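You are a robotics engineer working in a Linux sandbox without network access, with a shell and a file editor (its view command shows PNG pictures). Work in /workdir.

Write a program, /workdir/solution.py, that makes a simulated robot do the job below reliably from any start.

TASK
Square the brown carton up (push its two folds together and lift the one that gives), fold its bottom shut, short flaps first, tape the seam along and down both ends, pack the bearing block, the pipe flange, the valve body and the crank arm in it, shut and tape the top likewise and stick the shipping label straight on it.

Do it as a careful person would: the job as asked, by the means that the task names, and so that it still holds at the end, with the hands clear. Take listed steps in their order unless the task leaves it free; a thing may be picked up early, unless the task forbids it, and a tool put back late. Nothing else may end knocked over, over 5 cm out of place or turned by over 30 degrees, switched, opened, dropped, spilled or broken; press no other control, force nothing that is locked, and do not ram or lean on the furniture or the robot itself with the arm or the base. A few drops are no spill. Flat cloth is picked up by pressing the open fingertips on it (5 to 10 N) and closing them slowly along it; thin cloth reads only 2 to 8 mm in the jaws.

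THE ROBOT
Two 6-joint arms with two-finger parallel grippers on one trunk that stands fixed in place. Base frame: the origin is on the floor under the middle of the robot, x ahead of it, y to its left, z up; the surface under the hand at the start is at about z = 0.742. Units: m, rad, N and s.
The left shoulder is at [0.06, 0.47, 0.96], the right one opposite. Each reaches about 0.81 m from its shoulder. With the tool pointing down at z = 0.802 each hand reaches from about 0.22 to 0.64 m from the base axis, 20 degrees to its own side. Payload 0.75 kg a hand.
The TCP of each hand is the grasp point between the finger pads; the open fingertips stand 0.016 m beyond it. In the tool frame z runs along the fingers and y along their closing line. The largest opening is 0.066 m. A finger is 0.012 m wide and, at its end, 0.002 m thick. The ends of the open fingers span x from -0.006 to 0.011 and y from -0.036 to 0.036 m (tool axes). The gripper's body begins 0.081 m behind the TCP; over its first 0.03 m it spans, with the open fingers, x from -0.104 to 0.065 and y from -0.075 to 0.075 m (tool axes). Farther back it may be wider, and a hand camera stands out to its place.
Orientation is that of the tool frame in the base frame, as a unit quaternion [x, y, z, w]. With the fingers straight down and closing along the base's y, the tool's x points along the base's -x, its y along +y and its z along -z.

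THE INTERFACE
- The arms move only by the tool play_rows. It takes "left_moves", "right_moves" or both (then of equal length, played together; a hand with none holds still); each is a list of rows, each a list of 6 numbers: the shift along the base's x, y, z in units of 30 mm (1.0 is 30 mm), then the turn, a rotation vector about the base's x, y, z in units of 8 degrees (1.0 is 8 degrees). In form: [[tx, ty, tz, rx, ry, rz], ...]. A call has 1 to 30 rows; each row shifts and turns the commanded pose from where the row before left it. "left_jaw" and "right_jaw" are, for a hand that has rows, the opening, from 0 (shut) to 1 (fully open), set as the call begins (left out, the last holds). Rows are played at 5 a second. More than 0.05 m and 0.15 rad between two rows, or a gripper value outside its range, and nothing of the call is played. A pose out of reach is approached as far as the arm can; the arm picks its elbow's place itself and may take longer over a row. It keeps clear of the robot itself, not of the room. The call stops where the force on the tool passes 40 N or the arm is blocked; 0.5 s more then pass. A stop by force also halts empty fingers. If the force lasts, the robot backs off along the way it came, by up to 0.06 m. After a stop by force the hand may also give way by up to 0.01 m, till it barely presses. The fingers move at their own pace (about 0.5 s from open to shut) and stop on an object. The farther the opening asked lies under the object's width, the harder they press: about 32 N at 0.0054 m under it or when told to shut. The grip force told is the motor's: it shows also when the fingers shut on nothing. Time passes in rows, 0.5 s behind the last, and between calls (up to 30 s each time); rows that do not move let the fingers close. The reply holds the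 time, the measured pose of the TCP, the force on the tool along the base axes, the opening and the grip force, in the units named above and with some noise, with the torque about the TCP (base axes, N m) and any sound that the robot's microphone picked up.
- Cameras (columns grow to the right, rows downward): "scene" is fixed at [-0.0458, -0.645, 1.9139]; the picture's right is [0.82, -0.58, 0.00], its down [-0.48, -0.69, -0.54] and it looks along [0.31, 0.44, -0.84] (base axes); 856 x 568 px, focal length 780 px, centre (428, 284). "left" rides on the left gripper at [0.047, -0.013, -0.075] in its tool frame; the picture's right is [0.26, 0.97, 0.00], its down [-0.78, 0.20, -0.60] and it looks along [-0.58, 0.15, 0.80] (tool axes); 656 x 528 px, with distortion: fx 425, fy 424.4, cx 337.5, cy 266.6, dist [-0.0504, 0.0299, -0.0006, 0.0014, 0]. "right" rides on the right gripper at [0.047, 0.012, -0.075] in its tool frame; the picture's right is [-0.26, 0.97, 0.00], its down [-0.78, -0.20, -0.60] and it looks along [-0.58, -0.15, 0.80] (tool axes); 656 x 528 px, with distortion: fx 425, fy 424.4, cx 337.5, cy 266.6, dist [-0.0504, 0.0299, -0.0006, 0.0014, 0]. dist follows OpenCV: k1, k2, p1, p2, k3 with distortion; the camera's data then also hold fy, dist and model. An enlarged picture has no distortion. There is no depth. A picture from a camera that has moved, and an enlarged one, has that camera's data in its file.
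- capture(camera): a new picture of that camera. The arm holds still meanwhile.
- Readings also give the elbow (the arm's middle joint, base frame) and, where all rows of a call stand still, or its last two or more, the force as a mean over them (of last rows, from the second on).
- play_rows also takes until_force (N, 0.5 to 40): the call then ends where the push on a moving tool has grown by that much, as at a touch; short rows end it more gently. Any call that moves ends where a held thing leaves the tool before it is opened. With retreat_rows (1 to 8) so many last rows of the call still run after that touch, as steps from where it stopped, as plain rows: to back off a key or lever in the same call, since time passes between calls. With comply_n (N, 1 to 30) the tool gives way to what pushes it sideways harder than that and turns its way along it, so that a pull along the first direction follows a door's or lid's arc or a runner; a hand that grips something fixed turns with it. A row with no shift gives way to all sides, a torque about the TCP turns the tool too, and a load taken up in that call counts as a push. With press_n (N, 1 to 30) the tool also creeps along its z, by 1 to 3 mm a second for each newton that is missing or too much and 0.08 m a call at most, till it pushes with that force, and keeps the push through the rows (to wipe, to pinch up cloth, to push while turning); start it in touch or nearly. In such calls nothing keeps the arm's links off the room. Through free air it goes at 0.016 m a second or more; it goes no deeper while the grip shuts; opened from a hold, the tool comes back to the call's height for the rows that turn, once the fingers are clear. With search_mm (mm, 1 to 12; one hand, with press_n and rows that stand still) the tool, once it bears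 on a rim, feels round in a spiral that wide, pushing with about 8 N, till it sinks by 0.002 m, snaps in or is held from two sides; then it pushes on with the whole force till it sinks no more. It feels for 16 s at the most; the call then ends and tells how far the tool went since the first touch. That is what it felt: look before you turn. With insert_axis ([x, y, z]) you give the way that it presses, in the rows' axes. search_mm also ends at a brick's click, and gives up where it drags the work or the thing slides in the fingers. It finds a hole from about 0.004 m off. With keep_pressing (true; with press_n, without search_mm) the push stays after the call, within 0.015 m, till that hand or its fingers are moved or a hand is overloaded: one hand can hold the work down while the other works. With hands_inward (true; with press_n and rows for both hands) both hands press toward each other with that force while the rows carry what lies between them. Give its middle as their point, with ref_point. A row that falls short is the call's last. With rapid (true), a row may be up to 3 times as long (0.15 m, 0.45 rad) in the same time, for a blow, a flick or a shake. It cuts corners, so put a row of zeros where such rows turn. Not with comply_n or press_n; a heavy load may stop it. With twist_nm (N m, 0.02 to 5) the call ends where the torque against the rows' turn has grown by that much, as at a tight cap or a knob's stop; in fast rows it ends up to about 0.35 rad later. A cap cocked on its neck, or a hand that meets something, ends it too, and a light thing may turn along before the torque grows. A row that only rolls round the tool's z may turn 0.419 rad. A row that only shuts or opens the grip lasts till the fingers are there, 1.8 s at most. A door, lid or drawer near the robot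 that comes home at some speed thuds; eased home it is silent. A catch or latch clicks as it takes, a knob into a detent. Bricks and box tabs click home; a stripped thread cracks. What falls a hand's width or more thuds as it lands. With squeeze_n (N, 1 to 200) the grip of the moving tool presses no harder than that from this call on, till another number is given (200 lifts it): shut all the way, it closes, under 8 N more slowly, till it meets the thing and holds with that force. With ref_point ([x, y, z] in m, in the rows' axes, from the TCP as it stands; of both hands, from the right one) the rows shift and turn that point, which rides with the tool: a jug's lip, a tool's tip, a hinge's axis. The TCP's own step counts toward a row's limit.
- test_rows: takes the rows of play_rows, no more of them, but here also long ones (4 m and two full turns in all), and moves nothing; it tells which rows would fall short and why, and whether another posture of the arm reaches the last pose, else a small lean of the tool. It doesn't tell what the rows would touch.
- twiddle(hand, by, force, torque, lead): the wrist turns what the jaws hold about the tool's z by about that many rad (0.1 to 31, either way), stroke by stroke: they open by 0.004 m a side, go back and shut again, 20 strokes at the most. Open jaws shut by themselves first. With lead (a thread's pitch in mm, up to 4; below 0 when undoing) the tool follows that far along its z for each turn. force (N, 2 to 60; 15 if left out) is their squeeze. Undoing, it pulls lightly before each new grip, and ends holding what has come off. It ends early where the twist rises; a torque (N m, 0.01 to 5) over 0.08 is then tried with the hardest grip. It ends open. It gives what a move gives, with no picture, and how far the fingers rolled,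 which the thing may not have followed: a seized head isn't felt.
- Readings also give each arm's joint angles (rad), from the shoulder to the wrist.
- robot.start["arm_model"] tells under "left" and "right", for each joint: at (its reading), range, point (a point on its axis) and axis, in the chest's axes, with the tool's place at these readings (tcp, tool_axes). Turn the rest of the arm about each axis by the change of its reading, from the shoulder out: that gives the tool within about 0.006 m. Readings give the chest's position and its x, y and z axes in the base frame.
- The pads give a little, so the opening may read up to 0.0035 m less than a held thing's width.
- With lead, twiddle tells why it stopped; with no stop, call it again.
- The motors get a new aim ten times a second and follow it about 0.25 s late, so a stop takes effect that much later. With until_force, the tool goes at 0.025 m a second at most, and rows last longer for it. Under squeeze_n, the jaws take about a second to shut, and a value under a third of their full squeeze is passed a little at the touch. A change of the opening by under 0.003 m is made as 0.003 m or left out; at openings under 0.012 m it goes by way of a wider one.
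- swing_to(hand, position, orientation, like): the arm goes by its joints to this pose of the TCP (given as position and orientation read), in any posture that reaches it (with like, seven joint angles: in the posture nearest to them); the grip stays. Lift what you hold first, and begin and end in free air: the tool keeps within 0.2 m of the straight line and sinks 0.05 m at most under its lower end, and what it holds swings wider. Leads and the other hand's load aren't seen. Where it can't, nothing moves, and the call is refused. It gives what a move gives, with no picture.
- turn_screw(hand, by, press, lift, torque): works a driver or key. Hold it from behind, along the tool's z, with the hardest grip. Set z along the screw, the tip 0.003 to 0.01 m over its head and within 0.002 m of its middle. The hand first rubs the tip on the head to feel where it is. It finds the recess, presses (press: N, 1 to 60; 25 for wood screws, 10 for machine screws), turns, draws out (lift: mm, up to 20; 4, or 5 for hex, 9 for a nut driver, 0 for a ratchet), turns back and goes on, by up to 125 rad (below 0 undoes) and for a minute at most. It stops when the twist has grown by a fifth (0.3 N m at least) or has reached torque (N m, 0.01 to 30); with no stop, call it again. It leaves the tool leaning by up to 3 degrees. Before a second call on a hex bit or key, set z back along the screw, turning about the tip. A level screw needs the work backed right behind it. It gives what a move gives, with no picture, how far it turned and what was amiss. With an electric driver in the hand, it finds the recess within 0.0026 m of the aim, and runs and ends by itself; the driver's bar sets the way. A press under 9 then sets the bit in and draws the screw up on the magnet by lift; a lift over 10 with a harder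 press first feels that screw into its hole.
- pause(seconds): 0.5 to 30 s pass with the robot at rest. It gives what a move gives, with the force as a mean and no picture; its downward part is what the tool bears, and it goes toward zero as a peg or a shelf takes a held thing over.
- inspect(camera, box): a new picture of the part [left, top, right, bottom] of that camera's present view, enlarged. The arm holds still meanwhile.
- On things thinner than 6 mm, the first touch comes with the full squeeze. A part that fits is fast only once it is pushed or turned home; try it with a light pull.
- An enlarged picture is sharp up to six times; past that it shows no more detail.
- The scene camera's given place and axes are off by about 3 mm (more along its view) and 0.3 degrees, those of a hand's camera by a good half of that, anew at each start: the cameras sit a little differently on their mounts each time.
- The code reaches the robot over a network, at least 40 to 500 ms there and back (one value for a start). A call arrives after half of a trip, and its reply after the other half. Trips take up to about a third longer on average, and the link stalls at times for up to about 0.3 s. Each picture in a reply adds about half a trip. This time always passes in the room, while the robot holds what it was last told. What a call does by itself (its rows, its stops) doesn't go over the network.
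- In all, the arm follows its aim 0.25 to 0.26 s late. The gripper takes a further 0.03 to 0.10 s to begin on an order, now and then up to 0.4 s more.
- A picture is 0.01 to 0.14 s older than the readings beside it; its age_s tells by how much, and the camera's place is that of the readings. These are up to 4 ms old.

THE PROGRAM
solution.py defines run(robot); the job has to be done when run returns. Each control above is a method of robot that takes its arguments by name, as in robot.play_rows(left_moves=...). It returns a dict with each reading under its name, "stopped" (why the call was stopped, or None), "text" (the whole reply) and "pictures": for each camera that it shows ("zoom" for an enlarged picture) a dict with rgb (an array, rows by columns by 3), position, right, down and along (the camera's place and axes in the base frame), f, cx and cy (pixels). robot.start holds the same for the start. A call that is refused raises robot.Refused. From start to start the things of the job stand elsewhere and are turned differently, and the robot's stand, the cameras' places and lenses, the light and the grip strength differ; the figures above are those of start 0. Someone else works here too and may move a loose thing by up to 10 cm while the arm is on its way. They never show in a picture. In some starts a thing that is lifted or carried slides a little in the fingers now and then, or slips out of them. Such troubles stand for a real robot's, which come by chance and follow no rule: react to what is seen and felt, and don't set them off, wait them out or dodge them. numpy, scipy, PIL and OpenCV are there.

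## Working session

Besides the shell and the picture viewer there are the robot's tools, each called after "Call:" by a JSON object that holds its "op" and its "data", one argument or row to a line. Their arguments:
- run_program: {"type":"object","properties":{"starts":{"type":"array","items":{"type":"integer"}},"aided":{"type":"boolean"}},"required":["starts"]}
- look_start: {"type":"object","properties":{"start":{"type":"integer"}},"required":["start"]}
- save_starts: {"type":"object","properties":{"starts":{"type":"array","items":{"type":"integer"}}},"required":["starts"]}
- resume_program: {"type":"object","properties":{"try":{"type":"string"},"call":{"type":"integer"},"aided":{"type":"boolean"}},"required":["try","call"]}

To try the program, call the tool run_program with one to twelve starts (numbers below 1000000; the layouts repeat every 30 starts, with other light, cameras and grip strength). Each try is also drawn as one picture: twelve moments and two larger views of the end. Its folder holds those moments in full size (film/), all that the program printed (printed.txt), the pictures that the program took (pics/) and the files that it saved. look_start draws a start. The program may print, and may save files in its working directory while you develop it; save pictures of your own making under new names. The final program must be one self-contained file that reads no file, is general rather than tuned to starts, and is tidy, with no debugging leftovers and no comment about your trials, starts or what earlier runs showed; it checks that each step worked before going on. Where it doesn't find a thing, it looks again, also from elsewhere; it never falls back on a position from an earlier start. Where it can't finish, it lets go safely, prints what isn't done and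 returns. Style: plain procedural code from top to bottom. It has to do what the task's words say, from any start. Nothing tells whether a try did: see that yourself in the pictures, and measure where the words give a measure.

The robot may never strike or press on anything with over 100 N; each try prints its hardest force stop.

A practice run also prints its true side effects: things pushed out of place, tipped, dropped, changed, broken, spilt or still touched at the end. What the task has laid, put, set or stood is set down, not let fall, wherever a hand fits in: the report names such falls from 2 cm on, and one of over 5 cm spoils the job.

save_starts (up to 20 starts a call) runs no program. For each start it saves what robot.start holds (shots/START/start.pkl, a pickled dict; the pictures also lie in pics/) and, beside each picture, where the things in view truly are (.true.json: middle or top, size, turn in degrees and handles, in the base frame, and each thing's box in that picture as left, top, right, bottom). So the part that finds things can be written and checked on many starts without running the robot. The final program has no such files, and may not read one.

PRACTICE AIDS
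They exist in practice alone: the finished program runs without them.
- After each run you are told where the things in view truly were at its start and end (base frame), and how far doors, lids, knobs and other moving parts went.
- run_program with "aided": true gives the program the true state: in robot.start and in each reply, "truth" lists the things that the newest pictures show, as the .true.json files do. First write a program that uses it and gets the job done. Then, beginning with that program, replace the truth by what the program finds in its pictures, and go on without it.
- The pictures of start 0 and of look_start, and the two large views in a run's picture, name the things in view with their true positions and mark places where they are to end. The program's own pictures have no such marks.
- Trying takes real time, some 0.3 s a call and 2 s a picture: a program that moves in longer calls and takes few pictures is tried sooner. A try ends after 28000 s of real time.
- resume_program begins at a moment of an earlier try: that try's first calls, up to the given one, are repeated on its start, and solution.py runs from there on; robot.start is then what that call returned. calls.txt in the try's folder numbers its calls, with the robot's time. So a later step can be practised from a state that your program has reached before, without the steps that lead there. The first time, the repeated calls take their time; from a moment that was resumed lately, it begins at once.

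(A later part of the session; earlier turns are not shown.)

View /tmp/o.png

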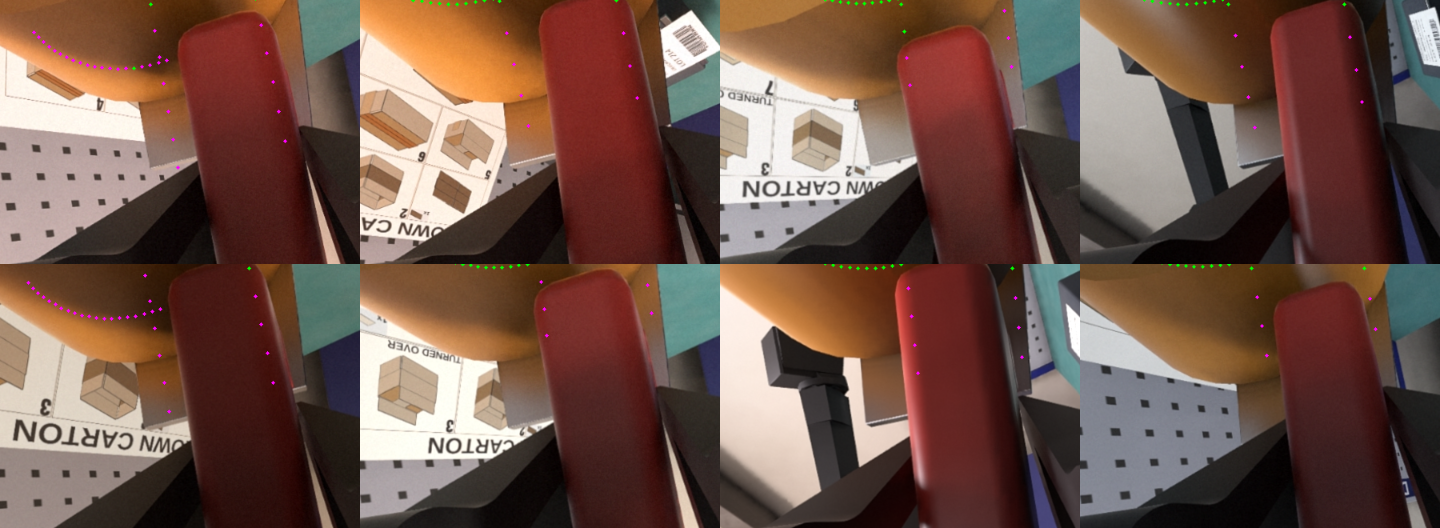

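```bash
cd /workdir; ls; wc -l src/*.py; cat tools/go.sh; cat solution.py
```

```text
pics
runs
shots
solution.py
src
start0
tools
   273 src/carton.py
   143 src/dev.py
    44 src/dev0.py
   206 src/flaps.py
   126 src/geom.py
   289 src/gun.py
   145 src/label.py
   156 src/main.py
   465 src/motion.py
   117 src/parts.py
    44 src/seam.py
   235 src/square.py
   122 src/survey.py
   157 src/things.py
   314 src/vision.py
  2836 total
#!/bin/bash
# usage: [P=1] go.sh [run tag] [last] : write the dev driver
cd /workdir
if [ -n "$2" ]; then A="first='$2',run='$1',"; grep "== saved $2 " runs/$1/log.txt; fi
[ -n "$3" ] && A="${A}last='$3',"
[ -n "$P" ] && A="${A}pics=True,"
cat > solution.py <<EOT
import sys; sys.path[:0]=['/workdir/src','/workdir/tools']
from main import *
from dev import *
hook()
def run(robot):
    drive(robot,STEPS,$A)
EOT
python3 -c "import solution"
import sys; sys.path[:0]=['/workdir/src','/workdir/tools']
from main import *
from dev import *
hook()
def run(robot):
    drive(robot,STEPS,)
```

```bash
cd /workdir; cat src/gun.py; cat /tmp/gf.py; cat /tmp/gl.py
```

```text
from parts import *

# ---------------------------------------------------------------- the tape gun

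# The gun's frame lies in the middle of its outline: x from the handle to the roller, z out of the hub.
ROLLER, GUN_NOSE, GUN_PINCH, GUN_MIDDLE = vec(0.1415, -0.050, 0.0), vec(0.150, -0.045, -0.029), vec(-0.046, -0.018, -0.018), vec(0.025, -0.005, -0.003)
GUN_WEIGHT, ROLLER_RADIUS, HANDLE_WIDTH, DROOP = 3.0, 0.012, 0.023, 39 * DEG
GUN_HANDLE = np.array([block(vec(-0.1535, -0.029, -0.016) + cut, vec(-0.024, -0.007, 0.016) - cut)
                       for cut in (0.004 * (1 - unit(way)) for way in BOX_CORNERS[1:7])])
GUN_ROLL = np.array([at(pose((0.0355, 0.0092, 0), rz(k * 15 * DEG)), block((-0.054, -0.0071, -0.024), (0.054, 0.0071, 0.024))) for k in range(12)])


def gun_grip(droop):
    """The tool in the gun's frame, once the gun has swung down about the fingertips by this much."""
    return tip_pose(GUN_PINCH, ry(-droop) @ axes(-EZ, -EY))


def droop_of(grip):
    return np.arctan2(grip[0, 2], -grip[2, 2])


def lying_gun(S):
    return shifted(S["things"]["tape gun"], -GUN_NOSE[2] * EZ)


def within_wrist(G, about, more=0.0):
    """The lying gun, turned about one of its points as far as the wrist's roll needs, and more."""
    roll = arm_solutions("right", G @ gun_grip(0))[0][5]
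    return G @ turned(np.eye(4), EZ * np.sign(roll) * (max(0.0, abs(roll) - 161 * DEG) + more), about)


def raised_gun(G, pitch):
    """The gun with its handle raised and its nose on the bench, drawn back to where the arm reaches it well."""
    gun = turned(np.eye(4), EY * pitch, GUN_NOSE)
    return G @ shifted(gun, EX * (GUN_PINCH - at(gun, GUN_PINCH) - max(0.0, G[0, 3] - 0.47) * pitch ** 2 / 1.2))


def fit_grip(S, guess):
    """The tool in the gun's frame as the hand's camera shows it, or None where the gun isn't in the jaws."""
    if not 0.016 < width(S, "right") < 0.032:
        return None
    view, T = look(S, "right"), tool(S, "right")
    view["hidden"][:] = 0

    def grip(x):
        return turned(shifted(guess, x[:3]), x[3:], at(guess, TIP) + x[:3])

    def model(x):
        return [("red", at(T @ inv(grip(x)), solids)) for solids in (GUN_HANDLE, GUN_ROLL)]

    fits = [fit_outlines(S, model, vec(0, 0, 0, 0, swing, 0), (0.01, 0.001, 0.005, 0.02, 0.15, 0.06), [view], (40, 28, 18, 12, 8, 5)) for swing in (0, -0.15, 0.15)]
    x, _, counts = max(fits, key=lambda fit: fit[2][0, 1] / max(fit[2][0, 0], 200))
    note("grip", x[:3] * 1000, x[3:] / DEG, droop_of(grip(x)) / DEG, [(round(f[0][4] / DEG, 1), *f[2][0].tolist()) for f in fits])
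    show_fit([view], model(x))
    return grip(x) if counts[0, 1] > 60 else guess


def carry_gun(S, grip):
    S["grip"], S["point"]["right"], S["load"]["right"] = grip, at(inv(grip), ROLLER), (at(inv(grip), GUN_MIDDLE), GUN_WEIGHT)


def let_go_of_gun(S):
    S["grip"], S["point"]["right"], S["load"]["right"], S["push"]["right"] = None, TIP, (TIP, 0.0), np.zeros(3)
    set_jaw(S, "right", 0.05, squeeze_n=200)
    go(S, "right", eased("right", shifted(S["aim"]["right"], 0.10 * EZ)), step=0.02)


def take_gun(S):
    """Pinch the handle lightly and raise it, so that the gun swings in the jaws; then grip hard and lift it by standing it on its nose."""
    for _ in range(4):
        find_thing(S, "tape gun", 0.34)
        G = lying_gun(S)
        T = within_wrist(G, GUN_PINCH) @ gun_grip(0)
        travel(S, right=shifted(T, 0.07 * EZ), jaws={"right": 0.055}, floor=0.85)
        go(S, "right", shifted(T, 0.035 * EZ), step=0.015)
        settle(S, "right")
        if seen_below(S, "tape gun") is not None:
            go(S, "right", T, step=0.012)
            settle(S, "right", tries=2)
            set_jaw(S, "right", 0.0, 7, squeeze_n=20)
        if holds(S, "right", HANDLE_WIDTH):
            poses = [raised_gun(within_wrist(G, GUN_PINCH, s * 12 * DEG), s * 62 * DEG) @ gun_grip(min(s * 62 * DEG, DROOP))
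                     for s in np.linspace(0, 1, 10)[1:]]
            note("raise", ease("right", poses)[0])
            S["grip"], S["load"]["right"] = gun_grip(DROOP), (TIP, 0.7 * GUN_WEIGHT)
            go(S, "right", poses[:5], step=0.012)
            set_jaw(S, "right", 0.0, 2, squeeze_n=200)
            go(S, "right", poses[5:], step=0.015)
            peek(S, "stood")
            carry_gun(S, S["grip"])
            go(S, "right", shifted(poses[-1], 0.05 * EZ), step=0.015)
            if holds(S, "right", HANDLE_WIDTH):
                return
        let_go_of_gun(S)
    raise Trouble("the tape gun doesn't stay in the hand")


def lay_gun_down(S):
    """The nose comes down first; then the handle, which swings back in the jaws."""
    G, S["push"]["right"] = within_wrist(lying_gun(S), GUN_PINCH), np.zeros(3)
    travel(S, right=eased("right", shifted(raised_gun(G, 62 * DEG) @ S["grip"], 0.09 * EZ)), floor=1.05)
    grip = check_grip(S)
    poses = [raised_gun(G, s * 55 * DEG) @ turned(grip, EY * droop_of(grip) * max(0.0, 1 - s / 0.7), at(grip, TIP)) for s in np.linspace(1, 0, 8)]
    note("lay", ease("right", poses)[0])
    go(S, "right", shifted(poses[0], 0.03 * EZ), step=0.02)
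    settle(S, "right", within=0.004)
    peek(S, "nose")
    go(S, "right", poses[0], step=0.01)
    S["load"]["right"] = (TIP, 0.5 * GUN_WEIGHT)
    go(S, "right", poses[1:-1], step=0.012)
    S["load"]["right"] = (TIP, 0.0)
    go(S, "right", [poses[-1]] * 3, step=0.008)
    note("laid", lag(S, "right") * 1000)
    peek(S, "laid")
    let_go_of_gun(S)


# ---------------------------------------------------------------- taping

END, OFF_FACE, ROLL_STEP = LENGTH / 2 + BOARD, 0.012, 0.009
# For each face: the way and strength of the push, the roller's first and last place in the seam's frame, the gun's lean
# at these, how often the roll rasps on the way, which it does once for each two centimetres of tape, and how far the gun gives.
FAR_WALL = (EX, 2.95, vec(-END - ROLLER_RADIUS, 0, -0.052), vec(-END - ROLLER_RADIUS, 0, -0.008), 0, -3, 3, 0.016)
TOP = (-EZ, 4.3, vec(0.006 - END, 0, ROLLER_RADIUS), vec(END - 0.009, 0, ROLLER_RADIUS), -3, -9, 12, 0.005)
NEAR_WALL = (-EX, 2.95, vec(END + ROLLER_RADIUS, 0, -0.011), vec(END + ROLLER_RADIUS, 0, -0.056), -77, -70, 3, 0.005)


def seam_frame(box):
    """Frame on the middle of the shut carton's top, with x along the seam towards the robot."""
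    return pose((*box["place"][:2], middle_frame(box)[2, 3] + HALF_LONG + BOARD / 2), rz(box["place"][2] + np.pi / 2))


def heard(S, sound):
    return any(sound in line for line in S["reply"]["text"].split("\n") if line.startswith("heard"))


def roller_at(S, run):
    """Where the roller is by the joints: along the seam, beside it and over the top."""
    return at(inv(run["frame"]), at(tool(S, "right"), S["point"]["right"]))


def taping_pose(S, run, place, lean):
    """The tool with the roller at a place in the seam's frame and the handle trailing by the lean."""
    R = np.column_stack([-EZ, -EX, EY]) @ rz(-lean * DEG)
    return run["frame"] @ pose(place + run["aside"] * EY - R @ ROLLER, R) @ S["grip"]


def check_grip(S):
    rest(S)
    grip = fit_grip(S, S["grip"])
    if grip is None:
        let_go_of_gun(S)
        raise Trouble("the tape gun has slipped out of the hand")
    carry_gun(S, grip)
    return grip


def roll_to(S, run, places, lean, push=np.zeros(3), step=0.007):
    """Take the roller through places with a push, both in the seam's frame."""
    S["push"]["right"] = run["frame"][:3, :3] @ push
    go(S, "right", [taping_pose(S, run, place, a) for place, a in zip(np.atleast_2d(places), np.resize(lean, 9))], step=step, turn=9 * step)
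    note("r %d %d %d L%d P %.1f %.1f lag %.0f %.0f %.0f" % (*(np.atleast_2d(places)[-1] + run["aside"] * EY) * 1000, np.ravel(lean)[-1], *push[::2], *(np.atleast_2d(places)[-1] + run["aside"] * EY - roller_at(S, run)) * 1000), true_side(S), *[l[7:22] for l in S["reply"]["text"].split("\n") if l.startswith("heard")])


def spot_on(face, way, off=0.0):
    """The roller's place and the gun's lean some way along a face."""
    share = way / np.linalg.norm(face[3] - face[2])
    return face[2] + share * (face[3] - face[2]) - off * face[0], face[4] + share * (face[5] - face[4])


def bear_on(S, run, face, press, drag=0.0):
    """Bring the roller to its place on the face. The aim follows what the gun gives, so that the push stays as asked.

    Returns how far the roller trails."""
    (place, lean), ahead = spot_on(face, run["way"], -run["depth"]), unit(face[3] - face[2])
    roll_to(S, run, place + run["trim"] * EY, lean, press * face[0] + drag * ahead)
    behind = place + run["aside"] * EY - roller_at(S, run)
    run["depth"] = np.clip(run["depth"] - 0.9 * behind @ face[0], -0.008, face[7] + 0.014)
    run["trim"] = np.clip(run["trim"] + 0.5 * behind[1], -0.012, 0.012)
    return behind @ ahead


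def set_roller(S, run, face, press):
    """From free air, bring the roller to bear on a face. Returns the sounds that this made."""
    sounds = set()
    check_grip(S)
    roll_to(S, run, *spot_on(face, run["way"], OFF_FACE))
    settle(S, "right")
    roll_to(S, run, *spot_on(face, run["way"]), 0.4 * press * face[0])
    run.update(trim=0.0, depth=face[7])
    for _ in range(3):
        sounds |= {sound for sound in ("rip", "snap") if heard(S, sound)}
        if "rip" in sounds:
            break
        bear_on(S, run, face, press)
    return sounds | {sound for sound in ("rip", "snap") if heard(S, sound)}


def roll_on(S, run, face, press, until):
    """Roll while the tape comes off. Returns whether it did so all the way."""
    drag = 0.6 * (face is not TOP)
    while run["way"] < until and run["rasps"] < face[6]:
        run["way"] = min(run["way"] + ROLL_STEP, until)
        behind = bear_on(S, run, face, press, drag)
        drag = np.clip(drag + 90 * behind, -1.0, 4.0)
        if heard(S, "snap") or run["way"] - behind - run["laid"] > 0.033 and not heard(S, "rip"):
            return False
        if heard(S, "rip"):
            run["laid"], run["rasps"] = run["way"] - behind, run["rasps"] + 1
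    return run["rasps"] == face[6] or until - run["laid"] < (0.024 if face is TOP else 0.012)


def tape_face(S, run, face, share=1.0):
    """Roll the tape on over a face, or on from where it stopped. Where the roll falls silent, go back and try to one side."""
    aside, bearing = run["aside"], run["face"] is face
    if not bearing:
        run.update(face=face, way=0.0, laid=0.0, rasps=0)
    for shift, more in ((0, 0), (-0.012, 0.2), (0.012, 0.2), (0, 0.7), (-0.024, 0.5), (0.024, 0.5)):
        if more or not bearing:
            run["aside"] = aside + shift
            sounds = set_roller(S, run, face, face[1] + more)
            if run["rasps"] == 0 and "rip" in sounds:
                run["rasps"] = 1
            elif sounds:
                run["rasps"] = max(run["rasps"] - 1, 1)
        if run["rasps"] > 0 and roll_on(S, run, face, face[1] + more, share * np.linalg.norm(face[3] - face[2])):
            return
        back = min(run["laid"] + 0.003, run["way"])
        roll_to(S, run, *zip(spot_on(face, run["way"], OFF_FACE), spot_on(face, back, OFF_FACE)))
        run["way"] = back
    raise Trouble("the tape doesn't come off the roll")


def round_edge(S, run, after):
    """In free air from the end of one face to the start of the next."""
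    (start, lean), (goal, next_lean) = spot_on(run["face"], run["way"], OFF_FACE), spot_on(after, 0.0, OFF_FACE)
    roll_to(S, run, *spot_on(run["face"], run["way"], 0.002))
    roll_to(S, run, [start, start + 0.85 * after[0] * ((goal - start) @ after[0]), goal], [lean, next_lean, next_lean], step=0.012)


def hold_beside_seam(S, frame):
    """The left hand gets out of the gun's way and holds the carton down by its left flap."""
    poses = [frame @ tip_pose(vec(-0.02, -0.056, 0), axes(vec(-np.sin(tilt) * np.sin(skew), np.sin(tilt) * np.cos(skew), -np.cos(tilt)), sense * EX))
             for tilt in (35 * DEG, 45 * DEG) for skew in (0, 20 * DEG) for sense in (1, -1)]
    T = best_of(poses, lambda T: ease("left", [T])[0] / 0.7)[0]
    lift_off(S, "left")
    go(S, "left", [shifted(S["aim"]["left"], frame[:3, :3] @ away) for away in ((0.02, 0, 0.016), (0.03, -0.11, 0.016))], step=0.015)
    travel(S, left=shifted(T, frame[:3, :3] @ (0, -0.04, 0.03)), floor=frame[2, 3] + 0.03, jaws={"left": JAW})
    peek(S, "left off")
    go(S, "left", shifted(T, 0.012 * EZ))
    settle(S, "left")
    S["push"]["left"] = -14 * EZ
    go(S, "left", T, step=0.003)
    peek(S, "left on")


def cut_tape(S, run):
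    """Tipping the gun on the near wall brings its blade to the tape."""
    place = NEAR_WALL[3] - 0.002 * EZ
    check_grip(S)
    for lean in (-62, -52, -46, -41, -36, -31):
        roll_to(S, run, place - run["depth"] * EX, lean, -2.3 * EX - 1.0 * EZ)
        if heard(S, "snap"):
            break
    roll_to(S, run, place + 0.035 * EX, lean)


def lay_tape(S, box):
    """Up the far wall, along the seam and down the near wall."""
    run = {"frame": seam_frame(box), "face": None, "aside": -0.003}
    start = FAR_WALL[2] - 0.022 * EX
    travel(S, right=taping_pose(S, run, vec(start[0], 0.08, 0.035), 0), floor=run["frame"][2, 3] + 0.2)
    check_grip(S)
    roll_to(S, run, [start * vec(1, 0, 0), start], 0, step=0.015)
    tape_face(S, run, FAR_WALL)
    peek(S, "far")
    round_edge(S, run, TOP)
    tape_face(S, run, TOP, 0.55)
    peek(S, "middle")
    hold_beside_seam(S, run["frame"])
    tape_face(S, run, TOP)
    round_edge(S, run, NEAR_WALL)
    peek(S, "edge")
    tape_face(S, run, NEAR_WALL)
    peek(S, "near")
    cut_tape(S, run)
    roll_to(S, run, vec(0.15, 0.03, 0.05), -30, step=0.015)
    withdraw(S, "left")
    peek(S, "off")
import sys; sys.path[:0]=['/tmp']
from gl import *
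import os
def mk(x):
    v=view(x);v['handle']=v['red']+v['blue'];v['roll']=-v['blue'];return v
def slopes(v,s):
    out=[]
    for im in (v['handle'],v['roll']):
        b=cv2.GaussianBlur(im,(0,0),s);g=np.dstack(np.gradient(b)[::-1])*s*2.5
        out.append((g/np.hypot(np.hypot(g[...,0],g[...,1]),.25)[...,None]).astype('f4'))
    return out
def outline(p):
    xe,ze,zs,zr,R,xp,zq=p
    L=[(0,[(-.034-.006*k,-.007,zs),(-.028-.006*k,-.007,zs)]) for k in range(7)]
    L+=[(0,[(xe,-.011-.002*k,ze),(xe,-.013-.002*k,ze)]) for k in range(7)]*2
    L+=[(0,[(-.028-.006*k,-.029,zq),(-.034-.006*k,-.029,zq)]) for k in range(7)]
    a=np.linspace(184,120,21)*DEG;P=np.column_stack([.0355+R*np.cos(a),.0092+R*np.sin(a),0*a+zr])
    L+=[(1,[P[k],P[k+1]]) for k in range(20)]
    return np.array([l[0] for l in L]),np.array([l[1] for l in L])
P0=[-.0250,.0148,.0135,-.024,.054,0,.0135]
G0=gun_grip(DROOP);SIG=vec(.008,.0012,.003,.025,.17,.07)
def grips(X):
    R=Rotation.from_rotvec(X[:,3:]).as_matrix()@G0[:3,:3]
    return R,GUN_PINCH+X[:,:3]-R@TIP
def score(v,sl,X,kind,lines,each=False):
    R,t=grips(X)
    q=(lines.reshape(-1,3)[None]-t[:,None])@R
    uv=project(v,q).reshape(len(X),-1,2,2);m=uv.mean(2);d=uv[:,:,1]-uv[:,:,0];d/=np.linalg.norm(d,axis=2,keepdims=True)
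    n=np.stack([d[...,1],-d[...,0]],-1)
    g=np.where(kind[None,:,None]==0,sample(sl[0],m),sample(sl[1],m))
    s=np.sum(g*n,2);inside=(m[...,0]>6)&(m[...,1]>6)&(m[...,1]<520)
    s=np.where(inside,s,.45)
    if each: return s,m
    return s.sum(1)-.35*((X/SIG)**2).sum(1)
def fit(v,p=P0):
    kind,lines=outline(p);rnd=np.random.default_rng(0);X=rnd.normal(size=(3000,6))*SIG
    if 'sl' not in v: v['sl']={s:slopes(v,s) for s in(10,5,2.5)}
    for s in(10,10,10,5,5,5,2.5,2.5,2.5,2.5):
        sc=score(v,v['sl'][s],X,kind,lines);el=X[np.argsort(-sc)[:60]]
        X=np.vstack([el,el[rnd.integers(60,size=900)]+.6*(el[rnd.integers(60,size=900)]-el[rnd.integers(60,size=900)])])
    R,t=grips(el[:1]);return pose(t[0],R[0]),el[0],sc.max()/len(kind)
def resid(x,g): return x['err']-1000*(at(x['grip']@inv(g),ROLLER)-ROLLER)[2]
if __name__=='__main__':
    ims=[];res=[]
    for k,x in enumerate(D):
        if x['err'] is None: continue
        v=mk(x);g,z,sc=fit(v);res.append((x['err'],resid(x,g),droop_of(g)/DEG,sc,*z[:3]*1000,z[3]/DEG,z[5]/DEG,x['lean']=='L0',x['lean'] in('L-3','L-8','L-7'),k))
        if len(res)%9==0:
            s,m=score(v,v['sl'][2.5],z[None],*outline(P0),True);im=v['rgb'][...,::-1].copy()
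            for a,b in zip(s[0],m[0]): cv2.circle(im,tuple(b.astype(int).tolist()),2,(0,255,0) if a>.4 else (255,0,255),-1)
            ims.append(im[:330,:450])
    r=np.array(res);np.set_printoptions(precision=1,suppress=True,linewidth=150)
    print(r.mean(0),r.std(0));np.save('/tmp/r.npy',r)
    for m in(r[:,9]>0,r[:,10]>0,r[:,9]+r[:,10]==0): print(m.sum(),r[m,:2].mean(0),r[m,:2].std(0))
    cv2.imwrite('/tmp/o.png',cv2.resize(np.vstack([np.hstack(ims[i:i+4]) for i in(0,4)]),None,fx=.8,fy=.8))
import sys,glob,json,re,pickle; sys.path[:0]=['/workdir/src','/workdir/tools']
from main import *
D=pickle.load(open('/workdir/tools/grips.pkl','rb'))
MOUNT={}
def mount(r):
    if r not in MOUNT:
        j=json.load(open(r+'/pics/000_right.json'));S=pickle.load(open(r+'/state_seen.pkl','rb'))
        # camera in the tool's frame from a stored view
        MOUNT[r]=pose((.047,.012,-.075),np.column_stack([(-.26,.97,0),(-.78,-.2,-.6),(-.58,-.15,.8)]))
        u,_,vt=np.linalg.svd(MOUNT[r][:3,:3]);e=S['errors'][24:30]
        MOUNT[r]=pose(MOUNT[r][:3,3]+e[:3],rot(e[3:])@u@vt)
    return MOUNT[r]
def view(x):
    j=json.load(open(x['pic'][:-3]+'json'));rgb=cv2.imread(x['pic'])[...,::-1]
    K=np.array([[j['f'],0,j['cx']],[0,j['fy'],j['cy']],[0,0,1]]);K2=K.copy();K2[1,1]=j['f']
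    rgb=cv2.undistort(rgb,K,np.array(j['dist']),None,K2)
    soft=cv2.GaussianBlur(rgb.astype(np.float32),(0,0),0.7);log=np.log(soft+6)
    return dict(rgb=rgb,soft=soft,red=log[...,0]-log[...,1],blue=log[...,2]-log[...,1],light=log[...,1],f=j['f'],c=vec(j['cx'],j['cy']),T=mount(x['run']),hidden=np.zeros(rgb.shape[:2],'u1'))
if __name__=='__main__':
    e=np.array([x['err'] for x in D if x['err'] is not None]);print(len(e),e.mean(),e.std())
    ims=[]
    for k in (1,40,75,100):
        v=view(D[k]);ims.append(np.vstack([v['rgb'][:300,:450,::-1]]+[cv2.cvtColor(np.clip(c[:300,:450]*170+60,0,255).astype('u1'),cv2.COLOR_GRAY2BGR) for c in(v['red']+v['blue'],-v['blue'])]))
    cv2.imwrite('/tmp/o.png',cv2.resize(np.hstack(ims),None,fx=.8,fy=.8))
    for r in ('runs/105_start63','runs/105_start64','runs/105_start65'):
        j=json.load(open(r+'/pics/000_right.json'));print(j['f'],j['cx'],j['cy'])
```

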